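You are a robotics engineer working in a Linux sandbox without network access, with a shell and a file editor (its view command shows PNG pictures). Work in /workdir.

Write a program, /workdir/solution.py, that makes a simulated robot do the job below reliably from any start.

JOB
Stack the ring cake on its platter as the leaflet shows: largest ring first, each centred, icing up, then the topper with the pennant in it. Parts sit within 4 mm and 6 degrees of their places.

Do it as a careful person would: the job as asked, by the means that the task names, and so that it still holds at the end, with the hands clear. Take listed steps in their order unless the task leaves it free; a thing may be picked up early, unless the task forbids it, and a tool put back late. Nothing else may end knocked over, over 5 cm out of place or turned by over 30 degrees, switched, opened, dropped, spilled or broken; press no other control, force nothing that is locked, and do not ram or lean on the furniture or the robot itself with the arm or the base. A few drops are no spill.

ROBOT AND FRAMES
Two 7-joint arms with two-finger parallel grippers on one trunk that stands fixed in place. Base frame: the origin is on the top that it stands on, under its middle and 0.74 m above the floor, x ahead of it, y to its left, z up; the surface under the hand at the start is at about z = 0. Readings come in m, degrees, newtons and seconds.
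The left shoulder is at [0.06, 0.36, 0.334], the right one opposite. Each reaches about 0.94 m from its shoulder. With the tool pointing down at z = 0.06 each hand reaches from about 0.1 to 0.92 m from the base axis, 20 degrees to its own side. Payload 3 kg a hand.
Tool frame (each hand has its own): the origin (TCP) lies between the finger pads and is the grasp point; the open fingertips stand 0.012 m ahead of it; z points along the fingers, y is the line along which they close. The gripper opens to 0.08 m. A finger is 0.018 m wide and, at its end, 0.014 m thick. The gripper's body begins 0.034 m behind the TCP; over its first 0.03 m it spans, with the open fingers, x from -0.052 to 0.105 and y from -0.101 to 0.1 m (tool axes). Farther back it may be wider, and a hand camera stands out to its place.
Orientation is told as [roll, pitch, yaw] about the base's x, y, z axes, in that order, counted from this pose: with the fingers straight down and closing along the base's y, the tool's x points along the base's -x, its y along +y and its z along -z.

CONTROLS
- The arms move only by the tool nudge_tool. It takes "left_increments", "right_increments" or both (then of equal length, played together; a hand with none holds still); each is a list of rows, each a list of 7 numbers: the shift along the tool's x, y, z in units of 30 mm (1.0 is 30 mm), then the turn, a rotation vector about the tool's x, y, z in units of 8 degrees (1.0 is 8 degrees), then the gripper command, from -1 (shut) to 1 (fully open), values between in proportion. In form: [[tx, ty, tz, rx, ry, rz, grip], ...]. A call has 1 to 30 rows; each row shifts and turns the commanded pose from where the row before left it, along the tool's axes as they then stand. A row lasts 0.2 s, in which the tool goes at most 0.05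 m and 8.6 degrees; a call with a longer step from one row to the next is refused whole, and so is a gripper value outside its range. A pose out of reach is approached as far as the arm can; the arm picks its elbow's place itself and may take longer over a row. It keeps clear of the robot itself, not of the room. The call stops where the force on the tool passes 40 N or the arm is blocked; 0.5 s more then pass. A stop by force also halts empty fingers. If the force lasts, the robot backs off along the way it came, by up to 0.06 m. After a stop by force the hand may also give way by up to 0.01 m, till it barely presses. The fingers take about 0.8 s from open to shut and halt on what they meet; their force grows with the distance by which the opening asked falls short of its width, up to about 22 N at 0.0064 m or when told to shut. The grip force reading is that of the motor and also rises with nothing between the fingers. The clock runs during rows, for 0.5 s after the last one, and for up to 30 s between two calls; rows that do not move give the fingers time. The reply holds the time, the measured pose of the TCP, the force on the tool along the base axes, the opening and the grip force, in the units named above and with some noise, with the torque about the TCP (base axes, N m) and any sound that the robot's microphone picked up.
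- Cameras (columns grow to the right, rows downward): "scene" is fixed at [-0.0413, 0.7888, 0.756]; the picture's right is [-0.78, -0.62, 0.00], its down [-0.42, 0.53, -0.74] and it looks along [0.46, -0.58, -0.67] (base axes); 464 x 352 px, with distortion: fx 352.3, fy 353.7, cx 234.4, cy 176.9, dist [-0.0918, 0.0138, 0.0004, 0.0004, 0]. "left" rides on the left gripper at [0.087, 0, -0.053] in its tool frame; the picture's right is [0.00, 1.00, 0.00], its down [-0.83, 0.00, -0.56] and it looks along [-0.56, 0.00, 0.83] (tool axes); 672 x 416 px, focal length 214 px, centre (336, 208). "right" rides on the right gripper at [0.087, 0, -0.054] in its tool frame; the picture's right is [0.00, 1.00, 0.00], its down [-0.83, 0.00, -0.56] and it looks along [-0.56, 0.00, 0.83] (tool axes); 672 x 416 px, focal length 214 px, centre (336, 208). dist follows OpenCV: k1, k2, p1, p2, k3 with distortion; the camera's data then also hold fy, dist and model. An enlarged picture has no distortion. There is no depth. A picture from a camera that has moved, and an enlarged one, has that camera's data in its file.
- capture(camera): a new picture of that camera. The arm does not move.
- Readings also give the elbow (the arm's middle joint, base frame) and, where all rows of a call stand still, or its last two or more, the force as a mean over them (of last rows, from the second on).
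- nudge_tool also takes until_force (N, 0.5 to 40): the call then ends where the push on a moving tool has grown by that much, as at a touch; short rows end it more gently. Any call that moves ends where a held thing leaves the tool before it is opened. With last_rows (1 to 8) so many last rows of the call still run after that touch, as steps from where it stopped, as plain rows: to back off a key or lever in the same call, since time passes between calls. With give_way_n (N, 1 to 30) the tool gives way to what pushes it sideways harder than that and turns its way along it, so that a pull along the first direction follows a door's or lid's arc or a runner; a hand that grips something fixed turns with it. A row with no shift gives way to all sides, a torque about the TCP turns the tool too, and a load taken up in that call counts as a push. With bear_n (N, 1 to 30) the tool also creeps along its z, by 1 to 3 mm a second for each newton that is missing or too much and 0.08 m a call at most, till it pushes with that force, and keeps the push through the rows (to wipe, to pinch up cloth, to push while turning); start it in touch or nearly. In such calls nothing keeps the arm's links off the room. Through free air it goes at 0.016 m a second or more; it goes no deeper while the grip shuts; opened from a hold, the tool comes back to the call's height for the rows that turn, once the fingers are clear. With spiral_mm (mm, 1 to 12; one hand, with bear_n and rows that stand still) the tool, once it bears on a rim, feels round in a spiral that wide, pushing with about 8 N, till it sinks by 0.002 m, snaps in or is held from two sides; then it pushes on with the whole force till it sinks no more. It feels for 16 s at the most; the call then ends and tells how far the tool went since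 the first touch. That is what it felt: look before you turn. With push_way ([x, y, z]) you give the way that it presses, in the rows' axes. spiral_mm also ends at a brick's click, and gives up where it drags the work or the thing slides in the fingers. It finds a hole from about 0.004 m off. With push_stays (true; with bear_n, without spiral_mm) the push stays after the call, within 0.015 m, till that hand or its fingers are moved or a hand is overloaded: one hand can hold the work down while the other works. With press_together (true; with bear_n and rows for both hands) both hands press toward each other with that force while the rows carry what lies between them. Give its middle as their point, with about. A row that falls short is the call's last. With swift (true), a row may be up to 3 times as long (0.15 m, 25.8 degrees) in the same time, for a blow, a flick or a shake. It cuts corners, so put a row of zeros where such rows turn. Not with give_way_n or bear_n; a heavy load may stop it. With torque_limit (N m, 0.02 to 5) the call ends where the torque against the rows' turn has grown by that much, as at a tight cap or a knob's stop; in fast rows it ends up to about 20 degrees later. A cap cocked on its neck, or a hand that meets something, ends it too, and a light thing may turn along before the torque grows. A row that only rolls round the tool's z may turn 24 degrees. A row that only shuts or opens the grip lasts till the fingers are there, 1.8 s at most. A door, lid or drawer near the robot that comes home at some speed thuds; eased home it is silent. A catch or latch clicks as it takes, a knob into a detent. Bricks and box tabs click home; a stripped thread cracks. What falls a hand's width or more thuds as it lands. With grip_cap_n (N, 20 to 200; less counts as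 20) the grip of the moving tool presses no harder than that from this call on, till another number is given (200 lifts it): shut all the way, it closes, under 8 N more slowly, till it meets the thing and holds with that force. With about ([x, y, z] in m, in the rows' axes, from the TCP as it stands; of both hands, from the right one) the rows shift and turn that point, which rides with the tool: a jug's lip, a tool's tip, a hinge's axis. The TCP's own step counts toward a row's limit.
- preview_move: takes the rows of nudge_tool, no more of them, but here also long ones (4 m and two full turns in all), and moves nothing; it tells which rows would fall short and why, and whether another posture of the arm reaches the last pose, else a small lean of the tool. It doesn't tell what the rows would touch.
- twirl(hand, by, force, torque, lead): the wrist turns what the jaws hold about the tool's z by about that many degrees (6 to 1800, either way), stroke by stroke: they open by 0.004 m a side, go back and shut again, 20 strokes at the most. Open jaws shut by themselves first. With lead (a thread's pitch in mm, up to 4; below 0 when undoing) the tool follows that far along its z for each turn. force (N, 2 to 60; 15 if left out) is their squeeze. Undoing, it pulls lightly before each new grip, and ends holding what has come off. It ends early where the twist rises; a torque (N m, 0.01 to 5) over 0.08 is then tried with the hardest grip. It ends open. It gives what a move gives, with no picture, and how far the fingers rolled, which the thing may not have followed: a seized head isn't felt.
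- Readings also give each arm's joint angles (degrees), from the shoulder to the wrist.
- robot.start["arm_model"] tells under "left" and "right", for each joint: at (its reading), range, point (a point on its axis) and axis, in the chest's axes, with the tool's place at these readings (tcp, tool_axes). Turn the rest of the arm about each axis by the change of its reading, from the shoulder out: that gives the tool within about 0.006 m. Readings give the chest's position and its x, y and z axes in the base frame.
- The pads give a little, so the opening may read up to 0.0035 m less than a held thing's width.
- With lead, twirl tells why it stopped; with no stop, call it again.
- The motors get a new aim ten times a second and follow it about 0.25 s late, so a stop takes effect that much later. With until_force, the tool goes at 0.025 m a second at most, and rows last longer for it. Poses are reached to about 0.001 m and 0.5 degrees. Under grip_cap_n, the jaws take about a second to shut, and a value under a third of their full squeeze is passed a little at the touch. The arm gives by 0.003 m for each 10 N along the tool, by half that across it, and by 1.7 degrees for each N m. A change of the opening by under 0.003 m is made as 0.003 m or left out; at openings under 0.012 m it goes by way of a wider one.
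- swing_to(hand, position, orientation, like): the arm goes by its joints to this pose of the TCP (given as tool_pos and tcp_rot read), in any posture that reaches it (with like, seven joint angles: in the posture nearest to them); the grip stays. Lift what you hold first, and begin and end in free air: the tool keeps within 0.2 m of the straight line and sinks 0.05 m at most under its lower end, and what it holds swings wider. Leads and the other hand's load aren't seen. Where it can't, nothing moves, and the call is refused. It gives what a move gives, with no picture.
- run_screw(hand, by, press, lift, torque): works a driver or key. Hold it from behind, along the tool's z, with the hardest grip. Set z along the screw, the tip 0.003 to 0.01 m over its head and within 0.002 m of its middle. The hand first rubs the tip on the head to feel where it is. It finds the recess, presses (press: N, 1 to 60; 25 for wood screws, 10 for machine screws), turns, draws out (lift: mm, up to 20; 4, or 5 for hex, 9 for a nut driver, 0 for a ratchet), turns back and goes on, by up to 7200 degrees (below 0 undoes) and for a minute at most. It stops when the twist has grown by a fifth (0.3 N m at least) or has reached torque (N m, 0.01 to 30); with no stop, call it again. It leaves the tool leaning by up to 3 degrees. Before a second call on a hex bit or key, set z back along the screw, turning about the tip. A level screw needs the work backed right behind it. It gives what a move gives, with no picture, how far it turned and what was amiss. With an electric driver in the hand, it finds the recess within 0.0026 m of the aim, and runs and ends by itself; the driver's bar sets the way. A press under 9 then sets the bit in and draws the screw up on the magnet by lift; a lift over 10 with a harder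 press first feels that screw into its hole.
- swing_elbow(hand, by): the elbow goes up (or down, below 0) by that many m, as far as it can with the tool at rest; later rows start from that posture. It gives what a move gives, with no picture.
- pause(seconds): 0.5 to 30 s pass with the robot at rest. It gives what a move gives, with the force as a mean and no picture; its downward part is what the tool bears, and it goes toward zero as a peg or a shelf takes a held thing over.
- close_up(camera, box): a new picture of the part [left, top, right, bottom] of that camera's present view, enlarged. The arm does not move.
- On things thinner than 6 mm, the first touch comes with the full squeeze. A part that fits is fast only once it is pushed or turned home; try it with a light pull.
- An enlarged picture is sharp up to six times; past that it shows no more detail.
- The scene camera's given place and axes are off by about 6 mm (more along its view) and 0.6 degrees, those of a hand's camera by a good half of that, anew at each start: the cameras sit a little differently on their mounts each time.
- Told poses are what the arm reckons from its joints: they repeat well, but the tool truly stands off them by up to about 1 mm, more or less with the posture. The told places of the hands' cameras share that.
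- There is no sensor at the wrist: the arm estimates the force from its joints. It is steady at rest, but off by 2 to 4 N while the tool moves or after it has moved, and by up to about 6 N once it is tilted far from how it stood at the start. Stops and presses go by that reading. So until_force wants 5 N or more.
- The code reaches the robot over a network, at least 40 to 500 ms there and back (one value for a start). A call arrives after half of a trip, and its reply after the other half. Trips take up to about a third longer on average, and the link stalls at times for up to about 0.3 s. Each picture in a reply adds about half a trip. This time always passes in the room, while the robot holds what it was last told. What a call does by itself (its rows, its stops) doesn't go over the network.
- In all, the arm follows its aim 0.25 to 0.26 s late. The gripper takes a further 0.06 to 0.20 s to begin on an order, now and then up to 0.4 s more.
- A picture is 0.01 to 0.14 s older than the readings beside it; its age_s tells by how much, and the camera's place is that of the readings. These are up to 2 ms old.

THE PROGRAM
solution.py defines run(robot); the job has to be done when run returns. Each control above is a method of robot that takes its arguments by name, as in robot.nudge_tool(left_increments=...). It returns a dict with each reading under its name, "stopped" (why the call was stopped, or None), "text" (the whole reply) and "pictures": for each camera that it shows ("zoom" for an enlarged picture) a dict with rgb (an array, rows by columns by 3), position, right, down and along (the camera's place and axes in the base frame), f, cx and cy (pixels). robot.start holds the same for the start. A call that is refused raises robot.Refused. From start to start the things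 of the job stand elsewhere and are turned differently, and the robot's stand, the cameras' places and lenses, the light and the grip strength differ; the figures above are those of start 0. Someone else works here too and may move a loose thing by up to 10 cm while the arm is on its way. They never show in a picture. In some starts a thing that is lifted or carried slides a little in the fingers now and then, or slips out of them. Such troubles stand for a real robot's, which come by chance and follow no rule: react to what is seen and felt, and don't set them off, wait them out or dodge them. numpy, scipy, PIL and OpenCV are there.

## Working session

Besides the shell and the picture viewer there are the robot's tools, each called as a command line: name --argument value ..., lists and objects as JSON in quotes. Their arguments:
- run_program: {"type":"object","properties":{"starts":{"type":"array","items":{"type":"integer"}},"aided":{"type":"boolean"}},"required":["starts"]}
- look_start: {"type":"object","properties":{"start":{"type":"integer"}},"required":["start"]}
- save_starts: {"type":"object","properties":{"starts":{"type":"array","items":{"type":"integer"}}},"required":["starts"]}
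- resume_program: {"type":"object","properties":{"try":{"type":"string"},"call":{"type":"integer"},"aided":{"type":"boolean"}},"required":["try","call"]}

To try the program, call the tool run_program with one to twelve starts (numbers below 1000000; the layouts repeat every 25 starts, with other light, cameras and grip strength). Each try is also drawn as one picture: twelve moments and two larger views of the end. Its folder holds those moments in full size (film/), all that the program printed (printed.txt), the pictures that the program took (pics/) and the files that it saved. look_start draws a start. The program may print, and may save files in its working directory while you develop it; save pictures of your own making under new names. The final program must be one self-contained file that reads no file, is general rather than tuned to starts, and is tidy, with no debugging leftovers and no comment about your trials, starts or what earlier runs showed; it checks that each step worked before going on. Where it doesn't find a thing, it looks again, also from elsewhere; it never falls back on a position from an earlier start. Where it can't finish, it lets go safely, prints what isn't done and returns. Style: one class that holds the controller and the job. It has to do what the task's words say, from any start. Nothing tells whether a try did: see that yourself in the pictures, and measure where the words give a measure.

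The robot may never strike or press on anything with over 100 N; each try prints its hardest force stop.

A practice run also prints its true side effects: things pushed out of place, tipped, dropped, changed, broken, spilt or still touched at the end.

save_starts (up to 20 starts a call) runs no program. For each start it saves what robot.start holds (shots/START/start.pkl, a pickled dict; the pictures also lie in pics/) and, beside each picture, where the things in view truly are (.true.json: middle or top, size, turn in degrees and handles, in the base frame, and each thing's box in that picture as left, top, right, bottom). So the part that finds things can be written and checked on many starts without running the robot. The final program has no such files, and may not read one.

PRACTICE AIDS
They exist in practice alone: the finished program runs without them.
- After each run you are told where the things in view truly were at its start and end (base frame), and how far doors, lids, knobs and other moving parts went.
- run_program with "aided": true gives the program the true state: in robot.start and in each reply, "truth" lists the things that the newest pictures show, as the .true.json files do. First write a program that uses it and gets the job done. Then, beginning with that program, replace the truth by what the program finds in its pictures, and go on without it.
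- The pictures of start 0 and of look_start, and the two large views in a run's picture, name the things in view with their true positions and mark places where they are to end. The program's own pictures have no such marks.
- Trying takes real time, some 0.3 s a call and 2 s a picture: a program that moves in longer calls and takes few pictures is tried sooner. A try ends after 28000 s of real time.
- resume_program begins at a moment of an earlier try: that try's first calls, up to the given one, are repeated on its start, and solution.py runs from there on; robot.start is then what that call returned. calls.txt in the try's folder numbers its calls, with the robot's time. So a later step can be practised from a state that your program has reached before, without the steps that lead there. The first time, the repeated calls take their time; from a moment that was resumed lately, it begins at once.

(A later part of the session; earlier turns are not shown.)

run_program --starts '[0,1,2,3,4,5,6,7,8,9]' --aided true

```text
start 0: the program ran to its end; ended at 110 s after 71 calls; force stops 0; side effects: cake ring is still touched; picture: runs/009_start0/film.png
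truly, at the start (base frame, m): almond cake ring middle [0.44, -0.205, 0.012], turned -90.0 degrees; almond cake ring middle [0.445, -0.025, 0.012], turned -90.0 degrees; almond cake ring middle [0.45, 0.495, 0.012], turned -90.0 degrees; almond cake ring middle [0.285, 0.055, 0.012], turned -90.0 degrees; almond cake ring middle [0.31, 0.435, 0.012], turned -90.0 degrees; almond cake ring middle [0.295, -0.09, 0.012], turned -90.0 degrees; almond cake ring middle [0.306, -0.211, 0.012], turned 1.0 degrees; almond cake ring middle [0.47, 0.12, 0.012], turned -90.0 degrees; almond cake ring middle [0.465, 0.36, 0.012], turned -90.0 degrees; almond cake ring middle [0.33, 0.548, 0.012], turned -90.0 degrees; almond cake ring middle [0.44, -0.205, 0.012], turned -90.0 degrees; striped cake topper middle [0.485, 0.275, 0.029], turned -90.0 degrees; cake pennant middle [0.485, 0.19, 0.046], turned -90.0 degrees; ring cake leaflet middle [0.63, 0.145, 0.133], turned -90.0 degrees; cake platter middle [0.3, 0.25, 0.015], turned -90.0 degrees; pastry board middle [0.36, 0.145, 0.013], turned -90.0 degrees
truly, at the end (base frame, m): almond cake ring middle [0.3, 0.25, 0.032], turned -85.0 degrees; almond cake ring middle [0.3, 0.25, 0.045], turned -91.0 degrees; almond cake ring middle [0.355, 0.564, 0.366], turned 16.0 degrees; almond cake ring middle [0.285, 0.055, 0.012], turned -90.0 degrees; almond cake ring middle [0.31, 0.435, 0.012], turned -90.0 degrees; almond cake ring middle [0.295, -0.09, 0.012], turned -90.0 degrees; almond cake ring middle [0.47, 0.12, 0.012], turned -90.0 degrees; almond cake ring middle [0.465, 0.36, 0.012], turned -90.0 degrees; almond cake ring middle [0.33, 0.548, 0.012], turned -90.0 degrees; striped cake topper middle [0.485, 0.275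, 0.029], turned -90.0 degrees; cake pennant middle [0.485, 0.19, 0.046], turned -90.0 degrees; cake platter middle [0.3, 0.25, 0.015], turned -90.0 degrees; pastry board middle [0.36, 0.145, 0.013], turned -90.0 degrees; ring cake leaflet middle [0.63, 0.145, 0.133], turned -90.0 degrees
150 right  ([0.503, -0.182, 0.019], -70) ([0.363, 0.273, 0.038], -70) 36.8
   ! 46.2 nudge_tool stopped in row 4 (right hand): the held thing left the tool; the commanded pose is now the measured one None 
    lift (0.01, 0.0122, 6.6) [-4.5  0.8  1.5] tilt 1 0.0116 5.2 48.8
    over  [ 0.5 -0.3 -0.2] tilt 1 0.0114 4.8 54.0
   placed [0. 0. 0.] 0 [0.025, 0.038] -85.0
140 right  ([0.392, -0.056, 0.019], -60) ([0.247, 0.219, 0.052], -60) 60.7
    lift (0.013, 0.0154, 8.1) [-1.3  0.7  0.9] tilt 0 0.0144 6.3 70.9
    over  [ 0.6  0.1 -0.3] tilt 1 0.0141 5.0 74.7
   ! 80.5 nudge_tool None None OUT
   placed [ 0.  0. -0.] 0 [0.038, 0.051] -91.0
130 left  ([0.503, 0.476, 0.019], -110) ([0.353, 0.231, 0.065], -110) 80.5
   ! 81.5 nudge_tool None None OUT
    lift (0.01, 0.0125, 10.4) [3.7 0.2 0.4] tilt 0 0.0118 7.0 94.1
   ! 97.9 nudge_tool None None OUT
    over  [-1.  -0.7  0.1] tilt 0 0.0116 6.3 97.9
   ! 99.1 nudge_tool None None OUT
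130 right  ([0.302, 0.308, 0.082], -60) ([0.251, 0.222, 0.065], -60) 99.1
   ! 105.6 nudge_tool None None OUT
130 right  ([0.302, 0.308, 0.082], -60) ([0.251, 0.222, 0.065], -60) 105.6
   ! 106.5 nudge_tool None None OUT
130 right  ([0.302, 0.308, 0.082], -60) ([0.251, 0.222, 0.065], -60) 106.5
   ! 107.5 nudge_tool None None OUT
130 right  ([0.302, 0.308, 0.082], -60) ([0.251, 0.222, 0.065], -60) 107.5
   ! 108.4 nudge_tool None None OUT
130 right  ([0.302, 0.308, 0.082], -60) ([0.251, 0.222, 0.065], -60) 108.4
   ! 109.3 nudge_tool None None OUT
not done: 130
   ! 110.1 nudge_tool None None OUT

start 1: the program ran to its end; ended at 115 s after 71 calls; force stops 0; side effects: cake ring is still touched; picture: runs/009_start1/film.png
truly, at the start (base frame, m): almond cake ring middle [0.44, -0.205, 0.012], turned -90.0 degrees; almond cake ring middle [0.445, -0.025, 0.012], turned -90.0 degrees; almond cake ring middle [0.45, 0.495, 0.012], turned -90.0 degrees; almond cake ring middle [0.285, 0.055, 0.012], turned -90.0 degrees; almond cake ring middle [0.31, 0.435, 0.012], turned -90.0 degrees; almond cake ring middle [0.295, -0.09, 0.012], turned -90.0 degrees; almond cake ring middle [0.274, -0.222, 0.012], turned 20.0 degrees; almond cake ring middle [0.47, 0.12, 0.012], turned -90.0 degrees; almond cake ring middle [0.446, 0.347, 0.012], turned -2.0 degrees; almond cake ring middle [0.33, 0.548, 0.012], turned -90.0 degrees; almond cake ring middle [0.44, -0.205, 0.012], turned -90.0 degrees; striped cake topper middle [0.485, 0.275, 0.029], turned -90.0 degrees; cake pennant middle [0.485, 0.19, 0.046], turned -90.0 degrees; ring cake leaflet middle [0.63, 0.145, 0.133], turned -90.0 degrees; cake platter middle [0.3, 0.25, 0.015], turned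 -90.0 degrees; pastry board middle [0.36, 0.145, 0.013], turned -90.0 degrees
truly, at the end (base frame, m): almond cake ring middle [0.301, 0.25, 0.032], turned -85.0 degrees; almond cake ring middle [0.301, 0.25, 0.045], turned -91.0 degrees; almond cake ring middle [0.356, 0.563, 0.366], turned 15.0 degrees; almond cake ring middle [0.285, 0.055, 0.012], turned -90.0 degrees; almond cake ring middle [0.31, 0.435, 0.012], turned -90.0 degrees; almond cake ring middle [0.295, -0.09, 0.012], turned -90.0 degrees; almond cake ring middle [0.47, 0.12, 0.012], turned -90.0 degrees; almond cake ring middle [0.446, 0.347, 0.012], turned -2.0 degrees; almond cake ring middle [0.33, 0.548, 0.012], turned -90.0 degrees; almond cake ring middle [0.44, -0.205, 0.012], turned -90.0 degrees; striped cake topper middle [0.485, 0.275, 0.029], turned -90.0 degrees; cake pennant middle [0.485, 0.19, 0.046], turned -90.0 degrees; cake platter middle [0.3, 0.25, 0.015], turned -90.0 degrees; pastry board middle [0.36, 0.145, 0.013], turned -90.0 degrees; ring cake leaflet middle [0.63, 0.145, 0.133], turned -90.0 degrees
150 right  ([0.503, -0.182, 0.019], -70) ([0.363, 0.273, 0.038], -70) 37.9
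    lift (0.01, 0.0123, 9.2) [-5.7  0.8  0.5] tilt 0 0.0112 6.3 50.4
    over  [ 0.1 -0.6  5. ] tilt 4 0.0114 4.1 55.8
   placed [1. 0. 0.] 0 [0.025, 0.038] -85.0
140 right  ([0.392, -0.056, 0.019], -60) ([0.247, 0.219, 0.052], -60) 62.7
    lift (0.013, 0.0152, 7.7) [-1.2  0.5  1.1] tilt 0 0.0143 5.2 73.9
    over  [-0.4 -0.4  0.5] tilt 1 0.0139 4.1 77.8
   ! 84.1 nudge_tool None None OUT
   placed [ 1.  0. -0.] 0 [0.038, 0.051] -91.0
130 left  ([0.503, 0.476, 0.019], -110) ([0.353, 0.231, 0.065], -110) 84.1
   ! 85.3 nudge_tool None None OUT
    lift (0.01, 0.0123, 8.5) [3.2 0.7 0.6] tilt 0 0.0114 6.4 98.6
   ! 102.5 nudge_tool None None OUT
    over  [0.3 0.  0.3] tilt 1 0.011 5.1 102.5
   ! 103.9 nudge_tool None None OUT
130 right  ([0.304, 0.308, 0.082], -60) ([0.251, 0.222, 0.065], -60) 103.9
   ! 110.3 nudge_tool None None OUT
130 right  ([0.304, 0.308, 0.082], -60) ([0.251, 0.222, 0.065], -60) 110.3
   ! 111.3 nudge_tool None None OUT
130 right  ([0.304, 0.308, 0.082], -60) ([0.251, 0.222, 0.065], -60) 111.3
   ! 112.3 nudge_tool None None OUT
130 right  ([0.304, 0.308, 0.082], -60) ([0.251, 0.222, 0.065], -60) 112.3
   ! 113.2 nudge_tool None None OUT
130 right  ([0.304, 0.308, 0.082], -60) ([0.251, 0.222, 0.065], -60) 113.2
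   ! 114.2 nudge_tool None None OUT
not done: 130
   ! 115.1 nudge_tool None None OUT

start 2: the program ran to its end; ended at 167 s after 101 calls; force stops 0; side effects: none; picture: runs/009_start2/film.png
truly, at the start (base frame, m): almond cake ring middle [0.44, -0.205, 0.012], turned -90.0 degrees; almond cake ring middle [0.445, -0.025, 0.012], turned -90.0 degrees; almond cake ring middle [0.45, 0.495, 0.012], turned -90.0 degrees; almond cake ring middle [0.285, 0.055, 0.012], turned -90.0 degrees; almond cake ring middle [0.31, 0.435, 0.012], turned -90.0 degrees; almond cake ring middle [0.295, -0.09, 0.012], turned -90.0 degrees; almond cake ring middle [0.29, -0.225, 0.012], turned -90.0 degrees; almond cake ring middle [0.47, 0.12, 0.012], turned -90.0 degrees; almond cake ring middle [0.448, 0.346, 0.012], turned 7.0 degrees; almond cake ring middle [0.33, 0.548, 0.012], turned -90.0 degrees; almond cake ring middle [0.44, -0.205, 0.012], turned -90.0 degrees; striped cake topper middle [0.485, 0.275, 0.029], turned -90.0 degrees; cake pennant middle [0.485, 0.19, 0.046], turned -90.0 degrees; ring cake leaflet middle [0.63, 0.145, 0.133], turned -90.0 degrees; cake platter middle [0.3, 0.25, 0.015], turned -90.0 degrees; pastry board middle [0.36, 0.145, 0.013], turned -90.0 degrees
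truly, at the end (base frame, m): almond cake ring middle [0.301, 0.248, 0.032], turned -85.0 degrees; almond cake ring middle [0.301, 0.248, 0.045], turned -91.0 degrees; almond cake ring middle [0.3, 0.25, 0.058], turned -92.0 degrees; almond cake ring middle [0.289, 0.102, 0.012], turned -90.0 degrees; almond cake ring middle [0.31, 0.435, 0.012], turned -90.0 degrees; almond cake ring middle [0.295, -0.09, 0.012], turned -90.0 degrees; almond cake ring middle [0.29, -0.225, 0.012], turned -90.0 degrees; almond cake ring middle [0.47, 0.12, 0.012], turned -90.0 degrees; almond cake ring middle [0.448, 0.346, 0.012], turned 7.0 degrees; almond cake ring middle [0.33, 0.548, 0.012], turned -90.0 degrees; almond cake ring middle [0.44, -0.205, 0.012], turned -90.0 degrees; striped cake topper middle [0.485, 0.275, 0.029], turned -90.0 degrees; cake pennant middle [0.485, 0.19, 0.046], turned -90.0 degrees; yellow t-shirt middle [0.356, -0.375, 0.045], its own corners (two of the hem, then the upper outer ends) [[0.354, -0.438, 0.007], [0.351, -0.386, 0.006], [0.452, -0.319, 0.006], [0.273, -0.424, 0.006]], the middle of its top edge [0.38, -0.322, 0.021], 16% lying open; washing trug middle [0.36, -0.377, 0.035], turned -90.0 degrees
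150 right  ([0.503, -0.182, 0.019], -70) ([0.363, 0.273, 0.038], -70) 38.9
    lift (0.01, 0.012, 9.3) [-4.9  0.7  1. ] tilt 0 0.0111 6.0 51.7
    over  [-0.5 -0.3  0.7] tilt 1 0.0111 5.8 57.2
   placed [ 1. -2.  0.] 0 [0.025, 0.038] -85.0
140 right  ([0.392, -0.056, 0.019], -60) ([0.247, 0.219, 0.052], -60) 64.5
    lift (0.013, 0.015, 11.7) [-1.8 -0.7  0.6] tilt 0 0.0138 6.0 75.7
    over  [ 0.8 -0.2  1. ] tilt 1 0.0138 5.0 79.8
   placed [ 1. -2. -0.] 0 [0.038, 0.051] -91.0
130 left  ([0.503, 0.476, 0.019], -110) ([0.353, 0.231, 0.065], -110) 87.4
    lift (0.01, 0.0123, 12.2) [1.3 0.9 1.1] tilt 1 0.0114 9.5 107.1
    over  [ 0.5 -1.  -0.4] tilt 1 0.0111 8.2 111.2
   placed [ 0.  0. -0.] 0 [0.051, 0.064] -92.0
120 right  ([0.336, 0.064, 0.019], 100) ([0.351, 0.259, 0.078], 100) 119.3
    lift (0.013, 0.0141, 6.7) [ 0.  -0.2  1.9] tilt 1 0.0132 3.6 136.4
   ! 138.6 nudge_tool None None OUT
    over  [ 0.3  0.  -0.8] tilt 1 0.0132 3.5 138.6
   ! 140.2 nudge_tool None None OUT
120 right  ([0.34, 0.11, 0.09], 100) ([0.351, 0.259, 0.078], 100) 140.2
   ! 141.4 nudge_tool None None OUT
120 right  ([0.34, 0.11, 0.09], 100) ([0.351, 0.259, 0.078], 100) 141.4
   ! 142.7 nudge_tool None None OUT
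120 right  ([0.34, 0.11, 0.09], 100) ([0.351, 0.259, 0.078], 100) 142.7
120 right  ([0.34, 0.11, 0.019], 100) ([0.351, 0.259, 0.078], 100) 144.2
    lift (0.013, 0.0144, 6.8) [ 1.4 -0.5  0.8] tilt 0 0.0135 3.8 154.6
   ! 156.3 nudge_tool None None OUT
    over  [-0.6  0.7 -0.4] tilt 1 0.0135 3.5 156.3
   ! 157.8 nudge_tool None None OUT
120 right  ([0.34, 0.112, 0.093], 100) ([0.351, 0.259, 0.078], 100) 157.8
not done: 120

start 3: the program ran to its end; ended at 170 s after 115 calls; force stops 0; side effects: cake ring broken; picture: runs/009_start3/film.png
truly, at the start (base frame, m): almond cake ring middle [0.44, -0.255, 0.012], turned -90.0 degrees; almond cake ring middle [0.445, -0.075, 0.012], turned -90.0 degrees; almond cake ring middle [0.45, 0.445, 0.012], turned -90.0 degrees; almond cake ring middle [0.285, 0.005, 0.012], turned -90.0 degrees; almond cake ring middle [0.31, 0.385, 0.012], turned -90.0 degrees; almond cake ring middle [0.295, -0.14, 0.012], turned -90.0 degrees; almond cake ring middle [0.273, -0.269, 0.012], turned -35.0 degrees; almond cake ring middle [0.47, 0.07, 0.012], turned -90.0 degrees; almond cake ring middle [0.465, 0.31, 0.012], turned -90.0 degrees; almond cake ring middle [0.33, 0.498, 0.012], turned -90.0 degrees; almond cake ring middle [0.44, -0.255, 0.012], turned -90.0 degrees; striped cake topper middle [0.485, 0.225, 0.029], turned -90.0 degrees; cake pennant middle [0.485, 0.14, 0.046], turned -90.0 degrees; ring cake leaflet middle [0.63, 0.095, 0.133], turned -90.0 degrees; cake platter middle [0.3, 0.2, 0.015], turned -90.0 degrees; pastry board middle [0.36, 0.095, 0.013], turned -90.0 degrees
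truly, at the end (base frame, m): almond cake ring middle [0.3, 0.2, 0.032], turned -85.0 degrees; almond cake ring middle [0.3, 0.2, 0.045], turned -90.0 degrees; almond cake ring middle [0.301, 0.199, 0.058], turned -87.0 degrees; almond cake ring middle [0.295, 0.112, 0.048], turned -92.0 degrees; almond cake ring middle [0.31, 0.385, 0.012], turned -90.0 degrees; almond cake ring middle [0.295, -0.14, 0.012], turned -90.0 degrees; almond cake ring middle [0.273, -0.269, 0.012], turned -35.0 degrees; almond cake ring middle [0.47, 0.07, 0.012], turned -90.0 degrees; almond cake ring middle [0.465, 0.31, 0.012], turned -90.0 degrees; almond cake ring middle [0.33, 0.498, 0.012], turned -90.0 degrees; almond cake ring middle [0.44, -0.255, 0.012], turned -90.0 degrees; striped cake topper middle [0.485, 0.225, 0.029], turned -90.0 degrees; cake pennant middle [0.485, 0.14, 0.046], turned -90.0 degrees; yellow t-shirt middle [0.357, -0.428, 0.043], its own corners (two of the hem, then the upper outer ends) [[0.354, -0.488, 0.007], [0.351, -0.436, 0.006], [0.452, -0.369, 0.006], [0.273, -0.474, 0.006]], the middle of its top edge [0.38, -0.372, 0.022], 16% lying open; washing trug middle [0.36, -0.427, 0.035], turned -90.0 degrees
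150 right  ([0.503, -0.232, 0.019], -70) ([0.363, 0.223, 0.038], -70) 37.3
   ! 46.9 nudge_tool stopped in row 4 (right hand): the held thing left the tool; the commanded pose is now the measured one None 
    lift (0.013, 0.0113, 23.2) [-4.8  1.9 28.9] tilt 0 0.0128 0.1 48.8
   LOST 150 {'name': 'almond cake ring', 'centre': [0.442, -0.259, 0.012], 'size': [0.15, 0.15, 0.013], 'yaw': -85.0, 'tilt': 0, 'foot_top_z': [0.005, 0.018]} [ 0.5022 -0.2322  0.0462]
   now {'name': 'almond cake ring', 'centre': [0.442, -0.259, 0.012], 'size': [0.15, 0.15, 0.013], 'yaw': -85.0, 'tilt': 0, 'foot_top_z': [0.005, 0.018]}
150 right  ([0.505, -0.236, 0.019], -70) ([0.363, 0.223, 0.038], -70) 53.0
    lift (0.01, 0.0116, 4.8) [-0.6  1.5  1.4] tilt 1 0.011 3.5 63.7
    over  [ 0.  -0.1  4.6] tilt 5 0.011 3.4 69.0
   placed [0. 0. 0.] 0 [0.025, 0.038] -85.0
140 right  ([0.392, -0.106, 0.019], -60) ([0.247, 0.169, 0.052], -60) 75.7
    lift (0.013, 0.0154, 7.5) [ 0.5 -0.3  1.4] tilt 0 0.0145 5.5 85.8
    over  [-0.2 -0.5 -0.1] tilt 1 0.0139 4.5 89.6
   placed [ 0.  0. -0.] 0 [0.038, 0.051] -90.0
130 left  ([0.493, 0.409, 0.019], 50) ([0.343, 0.164, 0.065], 50) 96.2
    lift (0.01, 0.0125, 8.3) [ 3.  -1.5  0.6] tilt 1 0.0119 6.4 114.0
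    over  [-0.6 -0.3  0.1] tilt 1 0.0116 5.3 117.6
   placed [ 1. -1. -0.] 0 [0.051, 0.064] -87.0
120 right  ([0.337, 0.005, 0.019], 90) ([0.352, 0.2, 0.078], 90) 124.5
    lift (0.013, 0.0151, 8.1) [0.1 0.7 1.4] tilt 1 0.0142 3.3 140.7
   ! 143.1 nudge_tool None None OUT
    over  [-0.2 -0.   0. ] tilt 1 0.0145 3.9 143.1
   ! 144.3 nudge_tool None None OUT
120 right  ([0.344, 0.108, 0.092], 90) ([0.352, 0.2, 0.078], 90) 144.3
120 right  ([0.345, 0.106, 0.053], 90) ([0.352, 0.2, 0.078], 90) 145.9
    lift (0.013, 0.0154, 9.7) [-1.3 -0.8 -1.5] tilt 37 0.0145 6.8 155.1
   ! 156.3 nudge_tool None None OUT
    over  [ 0.7 -0.4 -0.3] tilt 37 0.0142 7.4 156.3
   ! 157.5 nudge_tool None None OUT
120 right  ([0.346, 0.111, 0.093], 90) ([0.352, 0.2, 0.078], 90) 157.5
   ! 158.6 nudge_tool None None OUT
120 right  ([0.243, 0.102, 0.093], 100) ([0.249, 0.191, 0.078], 100) 158.6
   ! 159.9 nudge_tool None None OUT
120 right  ([0.243, 0.102, 0.093], 100) ([0.249, 0.191, 0.078], 100) 159.9
   ! 160.8 nudge_tool None None OUT
not done: 120

start 4: the program ran to its end; ended at 151 s after 90 calls; force stops 0; side effects: none; picture: runs/009_start4/film.png
truly, at the start (base frame, m): almond cake ring middle [0.44, -0.255, 0.012], turned -90.0 degrees; almond cake ring middle [0.445, -0.075, 0.012], turned -90.0 degrees; almond cake ring middle [0.506, 0.445, 0.012], turned 73.0 degrees; almond cake ring middle [0.285, 0.005, 0.012], turned -90.0 degrees; almond cake ring middle [0.31, 0.385, 0.012], turned -90.0 degrees; almond cake ring middle [0.295, -0.14, 0.012], turned -90.0 degrees; almond cake ring middle [0.293, -0.257, 0.012], turned -88.0 degrees; almond cake ring middle [0.47, 0.07, 0.012], turned -90.0 degrees; almond cake ring middle [0.465, 0.31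, 0.012], turned -90.0 degrees; almond cake ring middle [0.33, 0.498, 0.012], turned -90.0 degrees; almond cake ring middle [0.44, -0.255, 0.012], turned -90.0 degrees; striped cake topper middle [0.485, 0.225, 0.029], turned -90.0 degrees; cake pennant middle [0.485, 0.14, 0.046], turned -90.0 degrees; ring cake leaflet middle [0.63, 0.095, 0.133], turned -90.0 degrees; pastry board middle [0.36, 0.095, 0.013], turned -90.0 degrees; cake platter middle [0.3, 0.2, 0.015], turned -90.0 degrees
truly, at the end (base frame, m): almond cake ring middle [0.3, 0.199, 0.032], turned -85.0 degrees; almond cake ring middle [0.299, 0.199, 0.045], turned -90.0 degrees; almond cake ring middle [0.299, 0.199, 0.058], turned 70.0 degrees; almond cake ring middle [0.293, 0.107, 0.046], turned -88.0 degrees; almond cake ring middle [0.31, 0.385, 0.012], turned -90.0 degrees; almond cake ring middle [0.295, -0.14, 0.012], turned -90.0 degrees; almond cake ring middle [0.293, -0.257, 0.012], turned -88.0 degrees; almond cake ring middle [0.47, 0.07, 0.012], turned -90.0 degrees; almond cake ring middle [0.465, 0.31, 0.012], turned -90.0 degrees; almond cake ring middle [0.33, 0.498, 0.012], turned -90.0 degrees; almond cake ring middle [0.44, -0.255, 0.012], turned -90.0 degrees; striped cake topper middle [0.485, 0.225, 0.029], turned -90.0 degrees; cake pennant middle [0.485, 0.14, 0.046], turned -90.0 degrees; yellow t-shirt middle [0.356, -0.425, 0.045], its own corners (two of the hem, then the upper outer ends) [[0.354, -0.488, 0.007], [0.351, -0.436, 0.006], [0.452, -0.369, 0.006], [0.273, -0.474, 0.006]], the middle of its top edge [0.38, -0.372, 0.021], 16% lying open; washing trug middle [0.36, -0.427, 0.035], turned -90.0 degrees
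150 right  ([0.503, -0.232, 0.019], -70) ([0.363, 0.223, 0.038], -70) 37.2
    lift (0.01, 0.0118, 9.6) [-5.7  2.6  1.6] tilt 1 0.0109 5.8 49.6
    over  [ 0.7 -0.  -0.3] tilt 1 0.0109 5.4 54.8
   placed [ 0. -1.  0.] 0 [0.025, 0.038] -85.0
140 right  ([0.392, -0.106, 0.019], -60) ([0.247, 0.169, 0.052], -60) 61.9
    lift (0.013, 0.0149, 10.7) [0.4 0.4 0.6] tilt 0 0.0139 4.7 72.1
    over  [-0.7  0.3  0.9] tilt 1 0.0136 4.7 75.7
   placed [-1. -1. -0.] 0 [0.038, 0.051] -90.0
130 left  ([0.549, 0.409, 0.019], 50) ([0.343, 0.164, 0.065], 50) 82.5
    lift (0.01, 0.0121, 10.8) [-3.4 -0.6  1.8] tilt 1 0.0115 8.8 105.8
    over  [ 1.3 -0.6  0.4] tilt 1 0.0112 6.2 110.4
   placed [-1. -1. -0.] 0 [0.051, 0.064] 70.0
120 right  ([0.337, 0.005, 0.019], 90) ([0.352, 0.2, 0.078], 90) 117.3
    lift (0.013, 0.0149, 11.4) [ 1.  -0.6  0.9] tilt 0 0.0139 6.0 133.0
   ! 134.8 nudge_tool None None OUT
    over  [0.6 1.1 0.6] tilt 1 0.0136 5.6 134.8
   ! 136.1 nudge_tool None None OUT
120 right  ([0.344, 0.108, 0.095], 90) ([0.352, 0.2, 0.078], 90) 136.1
120 right  ([0.242, 0.098, 0.053], 100) ([0.249, 0.191, 0.078], 100) 137.6
   ! 139.3 nudge_tool None None OUT
120 right  ([0.242, 0.098, 0.053], 100) ([0.249, 0.191, 0.078], 100) 139.3
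   ! 140.4 nudge_tool None None OUT
120 right  ([0.242, 0.098, 0.053], 100) ([0.249, 0.191, 0.078], 100) 140.4
   ! 141.3 nudge_tool None None OUT
120 right  ([0.242, 0.098, 0.053], 100) ([0.249, 0.191, 0.078], 100) 141.3
   ! 142.2 nudge_tool None None OUT
not done: 120

start 5: the program ran to its end; ended at 155 s after 107 calls; force stops 0; side effects: cake ring broken; picture: runs/009_start5/film.png
truly, at the start (base frame, m): almond cake ring middle [0.44, -0.205, 0.012], turned -90.0 degrees; almond cake ring middle [0.445, -0.025, 0.012], turned -90.0 degrees; almond cake ring middle [0.45, 0.495, 0.012], turned -90.0 degrees; almond cake ring middle [0.285, 0.055, 0.012], turned -90.0 degrees; almond cake ring middle [0.31, 0.435, 0.012], turned -90.0 degrees; almond cake ring middle [0.295, -0.09, 0.012], turned -90.0 degrees; almond cake ring middle [0.29, -0.225, 0.012], turned -90.0 degrees; almond cake ring middle [0.47, 0.12, 0.012], turned -90.0 degrees; almond cake ring middle [0.457, 0.351, 0.012], turned 117.0 degrees; almond cake ring middle [0.314, 0.541, 0.012], turned 102.0 degrees; almond cake ring middle [0.44, -0.205, 0.012], turned -90.0 degrees; striped cake topper middle [0.485, 0.275, 0.029], turned -90.0 degrees; cake pennant middle [0.485, 0.19, 0.046], turned -90.0 degrees; ring cake leaflet middle [0.63, 0.145, 0.133], turned -90.0 degrees; pastry board middle [0.36, 0.145, 0.013], turned -90.0 degrees; cake platter middle [0.3, 0.25, 0.015], turned -90.0 degrees
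truly, at the end (base frame, m): almond cake ring middle [0.3, 0.249, 0.032], turned -85.0 degrees; almond cake ring middle [0.439, -0.017, 0.012], turned -91.0 degrees; almond cake ring middle [0.45, 0.495, 0.012], turned -90.0 degrees; almond cake ring middle [0.285, 0.055, 0.012], turned -90.0 degrees; almond cake ring middle [0.31, 0.435, 0.012], turned -90.0 degrees; almond cake ring middle [0.295, -0.09, 0.012], turned -90.0 degrees; almond cake ring middle [0.29, -0.225, 0.012], turned -90.0 degrees; almond cake ring middle [0.47, 0.12, 0.012], turned -90.0 degrees; almond cake ring middle [0.457, 0.351, 0.012], turned 117.0 degrees; almond cake ring middle [0.314, 0.541, 0.012], turned 102.0 degrees; almond cake ring middle [0.44, -0.205, 0.012], turned -90.0 degrees; striped cake topper middle [0.485, 0.275, 0.029], turned -90.0 degrees; cake pennant middle [0.485, 0.19, 0.046], turned -90.0 degrees; yellow t-shirt middle [0.356, -0.375, 0.045], its own corners (two of the hem, then the upper outer ends) [[0.354, -0.438, 0.007], [0.351, -0.386, 0.006], [0.452, -0.319, 0.006], [0.273, -0.424, 0.006]], the middle of its top edge [0.38, -0.322, 0.021], 16% lying open; washing trug middle [0.36, -0.377, 0.035], turned -90.0 degrees
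150 right  ([0.503, -0.182, 0.019], -70) ([0.363, 0.273, 0.038], -70) 37.7
    lift (0.01, 0.0114, 14.1) [-5.5 -0.4  1.2] tilt 0 0.0106 6.8 50.0
    over  [ 0.2  0.4 -0.3] tilt 0 0.0106 6.3 55.4
   placed [ 0. -1.  0.] 0 [0.025, 0.038] -85.0
140 right  ([0.392, -0.056, 0.019], -60) ([0.247, 0.219, 0.052], -60) 62.3
   ! 73.9 nudge_tool stopped in row 4 (right hand): the held thing left the tool; the commanded pose is now the measured one None 
    lift (0.013, 0.0137, 8.6) [-0.7 -1.4  1.5] tilt 1 0.011 44.1 73.9
    over  [-310.3  -12.3   47.8] tilt 0 0.0125 0.0 77.9
   LOST 140 {'name': 'almond cake ring', 'centre': [0.444, -0.026, 0.012], 'size': [0.14, 0.14, 0.013], 'yaw': -91.0, 'tilt': 0, 'foot_top_z': [0.005, 0.018]} [0.2462 0.2192 0.0681]
   ! 81.8 nudge_tool None None OUT
   now {'name': 'almond cake ring', 'centre': [0.444, -0.026, 0.012], 'size': [0.14, 0.14, 0.013], 'yaw': -91.0, 'tilt': 0, 'foot_top_z': [0.005, 0.018]}
140 right  ([0.391, -0.057, 0.019], -60) ([0.247, 0.219, 0.052], -60) 81.8
   ! 94.7 nudge_tool stopped in row 4 (right hand): the held thing left the tool; the commanded pose is now the measured one None 
    lift (0.01, 0.0114, 12.2) [-0.3  0.2 -0.1] tilt 1 0.0087 44.5 94.7
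    over  [-300.8  -12.9   47.8] tilt 0 0.0095 0.1 98.6
   LOST 140 {'name': 'almond cake ring', 'centre': [0.44, -0.017, 0.012], 'size': [0.14, 0.14, 0.013], 'yaw': -91.0, 'tilt': 0, 'foot_top_z': [0.005, 0.018]} [0.2466 0.2194 0.0656]
   ! 102.4 nudge_tool None None OUT
   now {'name': 'almond cake ring', 'centre': [0.44, -0.017, 0.012], 'size': [0.14, 0.14, 0.013], 'yaw': -91.0, 'tilt': 0, 'foot_top_z': [0.005, 0.018]}
140 right  ([0.387, -0.048, 0.019], -60) ([0.247, 0.219, 0.052], -60) 102.4
140 right  ([0.387, -0.048, 0.019], -60) ([0.247, 0.219, 0.052], -60) 116.4
140 right  ([0.386, -0.048, 0.019], -60) ([0.247, 0.219, 0.052], -60) 128.2
140 right  ([0.386, -0.048, 0.019], -60) ([0.247, 0.219, 0.052], -60) 139.4
not done: 140

start 6: the program ran to its end; ended at 118 s after 71 calls; force stops 0; side effects: cake ring is still touched; picture: runs/009_start6/film.png
truly, at the start (base frame, m): almond cake ring middle [0.44, -0.205, 0.012], turned -90.0 degrees; almond cake ring middle [0.445, -0.025, 0.012], turned -90.0 degrees; almond cake ring middle [0.45, 0.495, 0.012], turned -90.0 degrees; almond cake ring middle [0.285, 0.055, 0.012], turned -90.0 degrees; almond cake ring middle [0.31, 0.435, 0.012], turned -90.0 degrees; almond cake ring middle [0.295, -0.09, 0.012], turned -90.0 degrees; almond cake ring middle [0.47, 0.12, 0.012], turned -90.0 degrees; almond cake ring middle [0.465, 0.36, 0.012], turned -90.0 degrees; almond cake ring middle [0.33, 0.548, 0.012], turned -90.0 degrees; almond cake ring middle [0.44, -0.205, 0.012], turned -90.0 degrees; striped cake topper middle [0.485, 0.275, 0.029], turned -90.0 degrees; cake pennant middle [0.485, 0.19, 0.046], turned -90.0 degrees; ring cake leaflet middle [0.635, 0.153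, 0.133], turned -90.0 degrees; cake platter middle [0.3, 0.25, 0.015], turned -90.0 degrees; pastry board middle [0.36, 0.145, 0.013], turned -90.0 degrees; yellow t-shirt middle [0.356, -0.375, 0.045], its own corners (two of the hem, then the upper outer ends) [[0.354, -0.438, 0.007], [0.351, -0.386, 0.006], [0.452, -0.319, 0.006], [0.273, -0.424, 0.006]], the middle of its top edge [0.38, -0.322, 0.021], 16% lying open
truly, at the end (base frame, m): almond cake ring middle [0.299, 0.25, 0.032], turned -85.0 degrees; almond cake ring middle [0.299, 0.251, 0.045], turned -89.0 degrees; almond cake ring middle [0.357, 0.564, 0.365], turned 15.0 degrees; almond cake ring middle [0.285, 0.055, 0.012], turned -90.0 degrees; almond cake ring middle [0.31, 0.435, 0.012], turned -90.0 degrees; almond cake ring middle [0.295, -0.09, 0.012], turned -90.0 degrees; almond cake ring middle [0.47, 0.12, 0.012], turned -90.0 degrees; almond cake ring middle [0.465, 0.36, 0.012], turned -90.0 degrees; almond cake ring middle [0.33, 0.548, 0.012], turned -90.0 degrees; striped cake topper middle [0.485, 0.275, 0.029], turned -90.0 degrees; cake pennant middle [0.485, 0.19, 0.046], turned -90.0 degrees; cake platter middle [0.3, 0.25, 0.015], turned -90.0 degrees; pastry board middle [0.36, 0.145, 0.013], turned -90.0 degrees; ring cake leaflet middle [0.635, 0.153, 0.133], turned -90.0 degrees
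150 right  ([0.503, -0.182, 0.019], -70) ([0.363, 0.273, 0.038], -70) 37.9
    lift (0.01, 0.0121, 8.9) [-6.3  0.7  0.7] tilt 1 0.0112 6.4 50.5
    over  [-0.2  0.8  1. ] tilt 1 0.011 5.3 56.0
   placed [-1.  0.  0.] 0 [0.025, 0.038] -85.0
140 right  ([0.392, -0.056, 0.019], -60) ([0.247, 0.219, 0.052], -60) 63.4
    lift (0.013, 0.015, 11.4) [ 0.8 -0.6  0.9] tilt 1 0.0141 4.5 74.6
    over  [-0.2 -0.3  0.8] tilt 1 0.0139 3.9 78.9
   ! 85.4 nudge_tool None None OUT
   placed [-1.  1. -0.] 0 [0.038, 0.051] -89.0
130 left  ([0.503, 0.476, 0.019], -110) ([0.353, 0.231, 0.065], -110) 85.4
   ! 86.7 nudge_tool None None OUT
    lift (0.01, 0.0119, 10.1) [4.2 1.6 0.5] tilt 0 0.011 7.8 100.3
   ! 104.4 nudge_tool None None OUT
    over  [-0.8 -1.2  0.3] tilt 0 0.011 6.7 104.4
   ! 105.8 nudge_tool None None OUT
130 right  ([0.303, 0.308, 0.082], -60) ([0.251, 0.222, 0.065], -60) 105.8
   ! 112.7 nudge_tool None None OUT
130 right  ([0.303, 0.308, 0.082], -60) ([0.251, 0.222, 0.065], -60) 112.7
   ! 113.7 nudge_tool None None OUT
130 right  ([0.303, 0.308, 0.082], -60) ([0.251, 0.222, 0.065], -60) 113.7
   ! 114.7 nudge_tool None None OUT
130 right  ([0.303, 0.308, 0.082], -60) ([0.251, 0.222, 0.065], -60) 114.7
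   ! 115.8 nudge_tool None None OUT
130 right  ([0.303, 0.308, 0.082], -60) ([0.251, 0.222, 0.065], -60) 115.8
   ! 116.8 nudge_tool None None OUT
not done: 130
   ! 117.7 nudge_tool None None OUT

start 7: the program ran to its end; ended at 141 s after 98 calls; force stops 0; side effects: cake ring broken; cake ring is still touched; picture: runs/009_start7/film.png
truly, at the start (base frame, m): almond cake ring middle [0.44, -0.205, 0.012], turned -90.0 degrees; almond cake ring middle [0.445, -0.025, 0.012], turned -90.0 degrees; almond cake ring middle [0.511, 0.494, 0.012], turned -79.0 degrees; almond cake ring middle [0.285, 0.055, 0.012], turned -90.0 degrees; almond cake ring middle [0.31, 0.435, 0.012], turned -90.0 degrees; almond cake ring middle [0.295, -0.09, 0.012], turned -90.0 degrees; almond cake ring middle [0.271, -0.213, 0.012], turned -117.0 degrees; almond cake ring middle [0.47, 0.12, 0.012], turned -90.0 degrees; almond cake ring middle [0.46, 0.348, 0.012], turned -172.0 degrees; almond cake ring middle [0.338, 0.576, 0.012], turned -93.0 degrees; almond cake ring middle [0.44, -0.205, 0.012], turned -90.0 degrees; striped cake topper middle [0.485, 0.275, 0.029], turned -90.0 degrees; cake pennant middle [0.485, 0.19, 0.046], turned -90.0 degrees; ring cake leaflet middle [0.63, 0.145, 0.133], turned -90.0 degrees; pastry board middle [0.36, 0.145, 0.013], turned -90.0 degrees; cake platter middle [0.3, 0.25, 0.015], turned -90.0 degrees
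truly, at the end (base frame, m): almond cake ring middle [0.3, 0.249, 0.032], turned -85.0 degrees; almond cake ring middle [0.3, 0.25, 0.045], turned -91.0 degrees; almond cake ring middle [0.358, 0.564, 0.358], turned 32.0 degrees; almond cake ring middle [0.285, 0.055, 0.012], turned -90.0 degrees; almond cake ring middle [0.31, 0.435, 0.012], turned -90.0 degrees; almond cake ring middle [0.295, -0.09, 0.012], turned -90.0 degrees; almond cake ring middle [0.47, 0.12, 0.012], turned -90.0 degrees; almond cake ring middle [0.46, 0.348, 0.012], turned -172.0 degrees; almond cake ring middle [0.338, 0.576, 0.012], turned -93.0 degrees; almond cake ring middle [0.44, -0.205, 0.012], turned -90.0 degrees; striped cake topper middle [0.485, 0.275, 0.029], turned -90.0 degrees; cake pennant middle [0.485, 0.19, 0.046], turned -90.0 degrees; cake platter middle [0.3, 0.25, 0.015], turned -90.0 degrees; pastry board middle [0.36, 0.145, 0.013], turned -90.0 degrees; ring cake leaflet middle [0.63, 0.145, 0.133], turned -90.0 degrees
l; the commanded pose is now the measured one None 
    lift (0.013, 0.0113, 25.9) [-5.5  2.  28.3] tilt 0 0.0127 0.1 48.3
   LOST 150 {'name': 'almond cake ring', 'centre': [0.444, -0.209, 0.012], 'size': [0.15, 0.15, 0.013], 'yaw': -85.0, 'tilt': 0, 'foot_top_z': [0.005, 0.018]} [ 0.5024 -0.182   0.0465]
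   now {'name': 'almond cake ring', 'centre': [0.444, -0.209, 0.012], 'size': [0.15, 0.15, 0.013], 'yaw': -85.0, 'tilt': 0, 'foot_top_z': [0.005, 0.018]}
150 right  ([0.507, -0.186, 0.019], -70) ([0.363, 0.273, 0.038], -70) 52.6
    lift (0.01, 0.0118, 6.4) [-0.4  1.1  2.3] tilt 1 0.011 4.5 63.8
    over  [ 0.5 -0.6  1.8] tilt 2 0.0109 4.2 69.1
   placed [ 0. -1.  0.] 0 [0.025, 0.038] -85.0
140 right  ([0.392, -0.056, 0.019], -60) ([0.247, 0.219, 0.052], -60) 75.8
   ! 86.0 nudge_tool stopped in row 4 (right hand): the held thing left the tool; the commanded pose is now the measured one None 
    lift (0.013, 0.015, 10.2) [-0.9 -0.4 27.7] tilt 0 0.0118 0.1 86.0
   LOST 140 {'name': 'almond cake ring', 'centre': [0.445, -0.026, 0.012], 'size': [0.14, 0.14, 0.013], 'yaw': -90.0, 'tilt': 0, 'foot_top_z': [0.005, 0.018]} [ 0.3908 -0.0562  0.0467]
   now {'name': 'almond cake ring', 'centre': [0.445, -0.026, 0.012], 'size': [0.14, 0.14, 0.013], 'yaw': -90.0, 'tilt': 0, 'foot_top_z': [0.005, 0.018]}
140 right  ([0.392, -0.057, 0.019], -60) ([0.247, 0.219, 0.052], -60) 90.6
    lift (0.013, 0.0151, 10.9) [ 0.1 -0.   0.7] tilt 1 0.0142 4.7 100.8
    over  [-0.7 -0.5  0.9] tilt 1 0.0142 4.0 104.7
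   ! 110.9 nudge_tool None None OUT
   placed [ 0.  0. -0.] 0 [0.038, 0.051] -91.0
130 left  ([0.564, 0.475, 0.019], -110) ([0.353, 0.231, 0.065], -110) 110.9
   ! 112.0 nudge_tool None None OUT
    lift (0.013, 0.0151, 11.1) [ 0.1 -1.3  0.6] tilt 0 0.0142 5.4 124.3
   ! 128.7 nudge_tool None None OUT
    over  [ 0.   1.2 -0. ] tilt 0 0.0142 4.8 128.7
   ! 129.9 nudge_tool None None OUT
130 right  ([0.31, 0.29, 0.081], -60) ([0.251, 0.222, 0.065], -60) 129.9
   ! 136.5 nudge_tool None None OUT
130 right  ([0.31, 0.29, 0.081], -60) ([0.251, 0.222, 0.065], -60) 136.5
   ! 137.5 nudge_tool None None OUT
130 right  ([0.31, 0.29, 0.081], -60) ([0.251, 0.222, 0.065], -60) 137.5
   ! 138.4 nudge_tool None None OUT
130 right  ([0.31, 0.29, 0.081], -60) ([0.251, 0.222, 0.065], -60) 138.4
   ! 139.4 nudge_tool None None OUT
130 right  ([0.31, 0.29, 0.081], -60) ([0.251, 0.222, 0.065], -60) 139.4
   ! 140.3 nudge_tool None None OUT
not done: 130
   ! 141.2 nudge_tool None None OUT

start 8: the program ran to its end; ended at 130 s after 85 calls; force stops 0; side effects: cake ring is still touched; picture: runs/009_start8/film.png
truly, at the start (base frame, m): almond cake ring middle [0.44, -0.205, 0.012], turned -90.0 degrees; almond cake ring middle [0.445, -0.025, 0.012], turned -90.0 degrees; almond cake ring middle [0.458, 0.482, 0.012], turned 89.0 degrees; almond cake ring middle [0.285, 0.055, 0.012], turned -90.0 degrees; almond cake ring middle [0.31, 0.435, 0.012], turned -90.0 degrees; almond cake ring middle [0.295, -0.09, 0.012], turned -90.0 degrees; almond cake ring middle [0.281, -0.21, 0.012], turned 179.0 degrees; almond cake ring middle [0.47, 0.12, 0.012], turned -90.0 degrees; almond cake ring middle [0.465, 0.36, 0.012], turned -90.0 degrees; almond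 cake ring middle [0.33, 0.548, 0.012], turned -90.0 degrees; almond cake ring middle [0.44, -0.205, 0.012], turned -90.0 degrees; striped cake topper middle [0.485, 0.275, 0.029], turned -90.0 degrees; cake pennant middle [0.485, 0.19, 0.046], turned -90.0 degrees; ring cake leaflet middle [0.63, 0.145, 0.133], turned -90.0 degrees; cake platter middle [0.3, 0.25, 0.015], turned -90.0 degrees; pastry board middle [0.36, 0.145, 0.013], turned -90.0 degrees
truly, at the end (base frame, m): almond cake ring middle [0.3, 0.249, 0.032], turned -85.0 degrees; almond cake ring middle [0.299, 0.25, 0.045], turned -93.0 degrees; almond cake ring middle [0.357, 0.564, 0.366], turned -165.0 degrees; almond cake ring middle [0.285, 0.055, 0.012], turned -90.0 degrees; almond cake ring middle [0.31, 0.435, 0.012], turned -90.0 degrees; almond cake ring middle [0.295, -0.09, 0.012], turned -90.0 degrees; almond cake ring middle [0.281, -0.21, 0.012], turned 179.0 degrees; almond cake ring middle [0.47, 0.12, 0.012], turned -90.0 degrees; almond cake ring middle [0.465, 0.36, 0.012], turned -90.0 degrees; almond cake ring middle [0.33, 0.548, 0.012], turned -90.0 degrees; almond cake ring middle [0.44, -0.205, 0.012], turned -90.0 degrees; striped cake topper middle [0.485, 0.275, 0.029], turned -90.0 degrees; cake pennant middle [0.485, 0.19, 0.046], turned -90.0 degrees; cake platter middle [0.3, 0.25, 0.015], turned -90.0 degrees; pastry board middle [0.36, 0.145, 0.013], turned -90.0 degrees; ring cake leaflet middle [0.63, 0.145, 0.133], turned -90.0 degrees
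150 right  ([0.503, -0.182, 0.019], -70) ([0.363, 0.273, 0.038], -70) 37.8
    lift (0.01, 0.0121, 9.7) [-6.1  0.6  1.4] tilt 0 0.0109 6.7 50.0
    over  [-0.3  0.8  0.1] tilt 0 0.0109 6.3 55.4
   placed [ 0. -1.  0.] 0 [0.025, 0.038] -85.0
140 right  ([0.392, -0.056, 0.019], -60) ([0.247, 0.219, 0.052], -60) 62.4
   ! 73.0 nudge_tool stopped in row 4 (right hand): the held thing left the tool; the commanded pose is now the measured one None 
    lift (0.013, 0.0148, 10.3) [-1.4 -1.1 28.4] tilt 0 0.0125 0.1 73.0
   LOST 140 {'name': 'almond cake ring', 'centre': [0.445, -0.027, 0.012], 'size': [0.14, 0.14, 0.013], 'yaw': -91.0, 'tilt': 0, 'foot_top_z': [0.005, 0.018]} [ 0.3918 -0.0565  0.0465]
   now {'name': 'almond cake ring', 'centre': [0.445, -0.027, 0.012], 'size': [0.14, 0.14, 0.013], 'yaw': -91.0, 'tilt': 0, 'foot_top_z': [0.005, 0.018]}
140 right  ([0.392, -0.058, 0.019], -60) ([0.247, 0.219, 0.052], -60) 77.5
    lift (0.013, 0.0148, 8.4) [-1.7 -0.6  0.8] tilt 1 0.014 5.1 88.1
    over  [0.2 1.1 0.3] tilt 1 0.0137 4.5 92.2
   ! 98.4 nudge_tool None None OUT
   placed [-1.  0. -0.] 0 [0.038, 0.051] -93.0
130 left  ([0.511, 0.463, 0.019], -110) ([0.353, 0.231, 0.065], -110) 98.4
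   ! 99.6 nudge_tool None None OUT
    lift (0.01, 0.0121, 9.6) [3.8 1.3 0.7] tilt 0 0.0109 7.2 113.0
   ! 116.9 nudge_tool None None OUT
    over  [ 0.1  0.3 -0.6] tilt 0 0.0109 5.9 116.9
   ! 118.2 nudge_tool None None OUT
130 right  ([0.307, 0.304, 0.082], -60) ([0.251, 0.222, 0.065], -60) 118.2
   ! 124.9 nudge_tool None None OUT
130 right  ([0.307, 0.304, 0.082], -60) ([0.251, 0.222, 0.065], -60) 124.9
   ! 125.8 nudge_tool None None OUT
130 right  ([0.307, 0.304, 0.082], -60) ([0.251, 0.222, 0.065], -60) 125.8
   ! 126.8 nudge_tool None None OUT
130 right  ([0.307, 0.304, 0.082], -60) ([0.251, 0.222, 0.065], -60) 126.8
   ! 127.8 nudge_tool None None OUT
130 right  ([0.307, 0.304, 0.082], -60) ([0.251, 0.222, 0.065], -60) 127.8
   ! 128.7 nudge_tool None None OUT
not done: 130
   ! 129.6 nudge_tool None None OUT

start 9: the program ran to its end; ended at 161 s after 115 calls; force stops 0; side effects: cake ring broken; picture: runs/009_start9/film.png
truly, at the start (base frame, m): almond cake ring middle [0.44, -0.255, 0.012], turned -90.0 degrees; almond cake ring middle [0.445, -0.075, 0.012], turned -90.0 degrees; almond cake ring middle [0.51, 0.436, 0.012], turned 178.0 degrees; almond cake ring middle [0.285, 0.005, 0.012], turned -90.0 degrees; almond cake ring middle [0.31, 0.385, 0.012], turned -90.0 degrees; almond cake ring middle [0.295, -0.14, 0.012], turned -90.0 degrees; almond cake ring middle [0.29, -0.275, 0.012], turned -90.0 degrees; almond cake ring middle [0.47, 0.07, 0.012], turned -90.0 degrees; almond cake ring middle [0.465, 0.31, 0.012], turned -90.0 degrees; almond cake ring middle [0.33, 0.498, 0.012], turned -90.0 degrees; almond cake ring middle [0.44, -0.255, 0.012], turned -90.0 degrees; striped cake topper middle [0.485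, 0.225, 0.029], turned -90.0 degrees; cake pennant middle [0.485, 0.14, 0.046], turned -90.0 degrees; ring cake leaflet middle [0.63, 0.095, 0.133], turned -90.0 degrees; cake platter middle [0.3, 0.2, 0.015], turned -90.0 degrees; pastry board middle [0.36, 0.095, 0.013], turned -90.0 degrees
truly, at the end (base frame, m): almond cake ring middle [0.3, 0.201, 0.032], turned -85.0 degrees; almond cake ring middle [0.3, 0.2, 0.045], turned -89.0 degrees; almond cake ring middle [0.302, 0.201, 0.058], turned 175.0 degrees; almond cake ring middle [0.293, 0.111, 0.047], turned -93.0 degrees; almond cake ring middle [0.31, 0.385, 0.012], turned -90.0 degrees; almond cake ring middle [0.295, -0.14, 0.012], turned -90.0 degrees; almond cake ring middle [0.29, -0.275, 0.012], turned -90.0 degrees; almond cake ring middle [0.47, 0.07, 0.012], turned -90.0 degrees; almond cake ring middle [0.465, 0.31, 0.012], turned -90.0 degrees; almond cake ring middle [0.33, 0.498, 0.012], turned -90.0 degrees; almond cake ring middle [0.44, -0.255, 0.012], turned -90.0 degrees; striped cake topper middle [0.485, 0.225, 0.029], turned -90.0 degrees; cake pennant middle [0.485, 0.14, 0.046], turned -90.0 degrees; yellow t-shirt middle [0.356, -0.425, 0.045], its own corners (two of the hem, then the upper outer ends) [[0.354, -0.488, 0.007], [0.351, -0.436, 0.006], [0.452, -0.369, 0.006], [0.273, -0.474, 0.006]], the middle of its top edge [0.38, -0.372, 0.021], 16% lying open; washing trug middle [0.36, -0.427, 0.035], turned -90.0 degrees
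150 right  ([0.503, -0.232, 0.019], -70) ([0.363, 0.223, 0.038], -70) 35.9
   ! 44.6 nudge_tool stopped in row 4 (right hand): the held thing left the tool; the commanded pose is now the measured one None 
    lift (0.013, 0.0112, 26.9) [-5.6  2.8 28.3] tilt 0 0.0128 0.1 46.5
   LOST 150 {'name': 'almond cake ring', 'centre': [0.443, -0.259, 0.012], 'size': [0.15, 0.15, 0.013], 'yaw': -85.0, 'tilt': 0, 'foot_top_z': [0.005, 0.018]} [ 0.5018 -0.2317  0.0465]
   now {'name': 'almond cake ring', 'centre': [0.443, -0.259, 0.012], 'size': [0.15, 0.15, 0.013], 'yaw': -85.0, 'tilt': 0, 'foot_top_z': [0.005, 0.018]}
150 right  ([0.506, -0.236, 0.019], -70) ([0.363, 0.223, 0.038], -70) 50.8
    lift (0.01, 0.0116, 6.4) [0.7 1.  1.2] tilt 1 0.0112 4.5 60.9
    over  [0.1 0.5 2.2] tilt 2 0.0108 3.3 66.0
   placed [0. 1. 0.] 0 [0.025, 0.038] -85.0
140 right  ([0.392, -0.106, 0.019], -60) ([0.247, 0.169, 0.052], -60) 72.1
    lift (0.013, 0.0152, 8.5) [ 1.1 -0.1  0.8] tilt 1 0.0144 6.1 81.7
    over  [0.4 0.2 0.4] tilt 1 0.014 5.4 85.4
   placed [ 0.  1. -0.] 0 [0.038, 0.051] -89.0
130 left  ([0.563, 0.417, 0.019], -110) ([0.353, 0.181, 0.065], -110) 91.5
    lift (0.01, 0.012, 10.1) [ 2.2 -0.6  0.9] tilt 0 0.0112 5.5 109.4
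    over  [ 0.1  0.3 -0.6] tilt 0 0.0112 6.0 113.4
   placed [ 2.  1. -0.] 0 [0.051, 0.064] 175.0
120 right  ([0.337, 0.005, 0.019], 90) ([0.352, 0.2, 0.078], 90) 119.5
    lift (0.013, 0.0152, 7.5) [-1.   0.5  0.2] tilt 0 0.014 5.3 135.1
   ! 137.1 nudge_tool None None OUT
    over  [-0.2 -0.3  0.2] tilt 0 0.014 4.9 137.1
   ! 138.2 nudge_tool None None OUT
120 right  ([0.345, 0.109, 0.097], 90) ([0.352, 0.2, 0.078], 90) 138.2
120 right  ([0.344, 0.108, 0.053], 90) ([0.352, 0.2, 0.078], 90) 139.6
    lift (0.013, 0.0152, 10.5) [-1.9 -0.4 -2.5] tilt 37 0.0144 5.5 148.2
   ! 149.3 nudge_tool None None OUT
    over  [0.6 0.6 0.3] tilt 37 0.0144 5.4 149.3
   ! 150.4 nudge_tool None None OUT
120 right  ([0.345, 0.111, 0.093], 90) ([0.352, 0.2, 0.078], 90) 150.4
   ! 151.4 nudge_tool None None OUT
120 right  ([0.345, 0.111, 0.093], 90) ([0.352, 0.2, 0.078], 90) 151.4
   ! 152.5 nudge_tool None None OUT
120 right  ([0.345, 0.111, 0.093], 90) ([0.352, 0.2, 0.078], 90) 152.5
not done: 120
```

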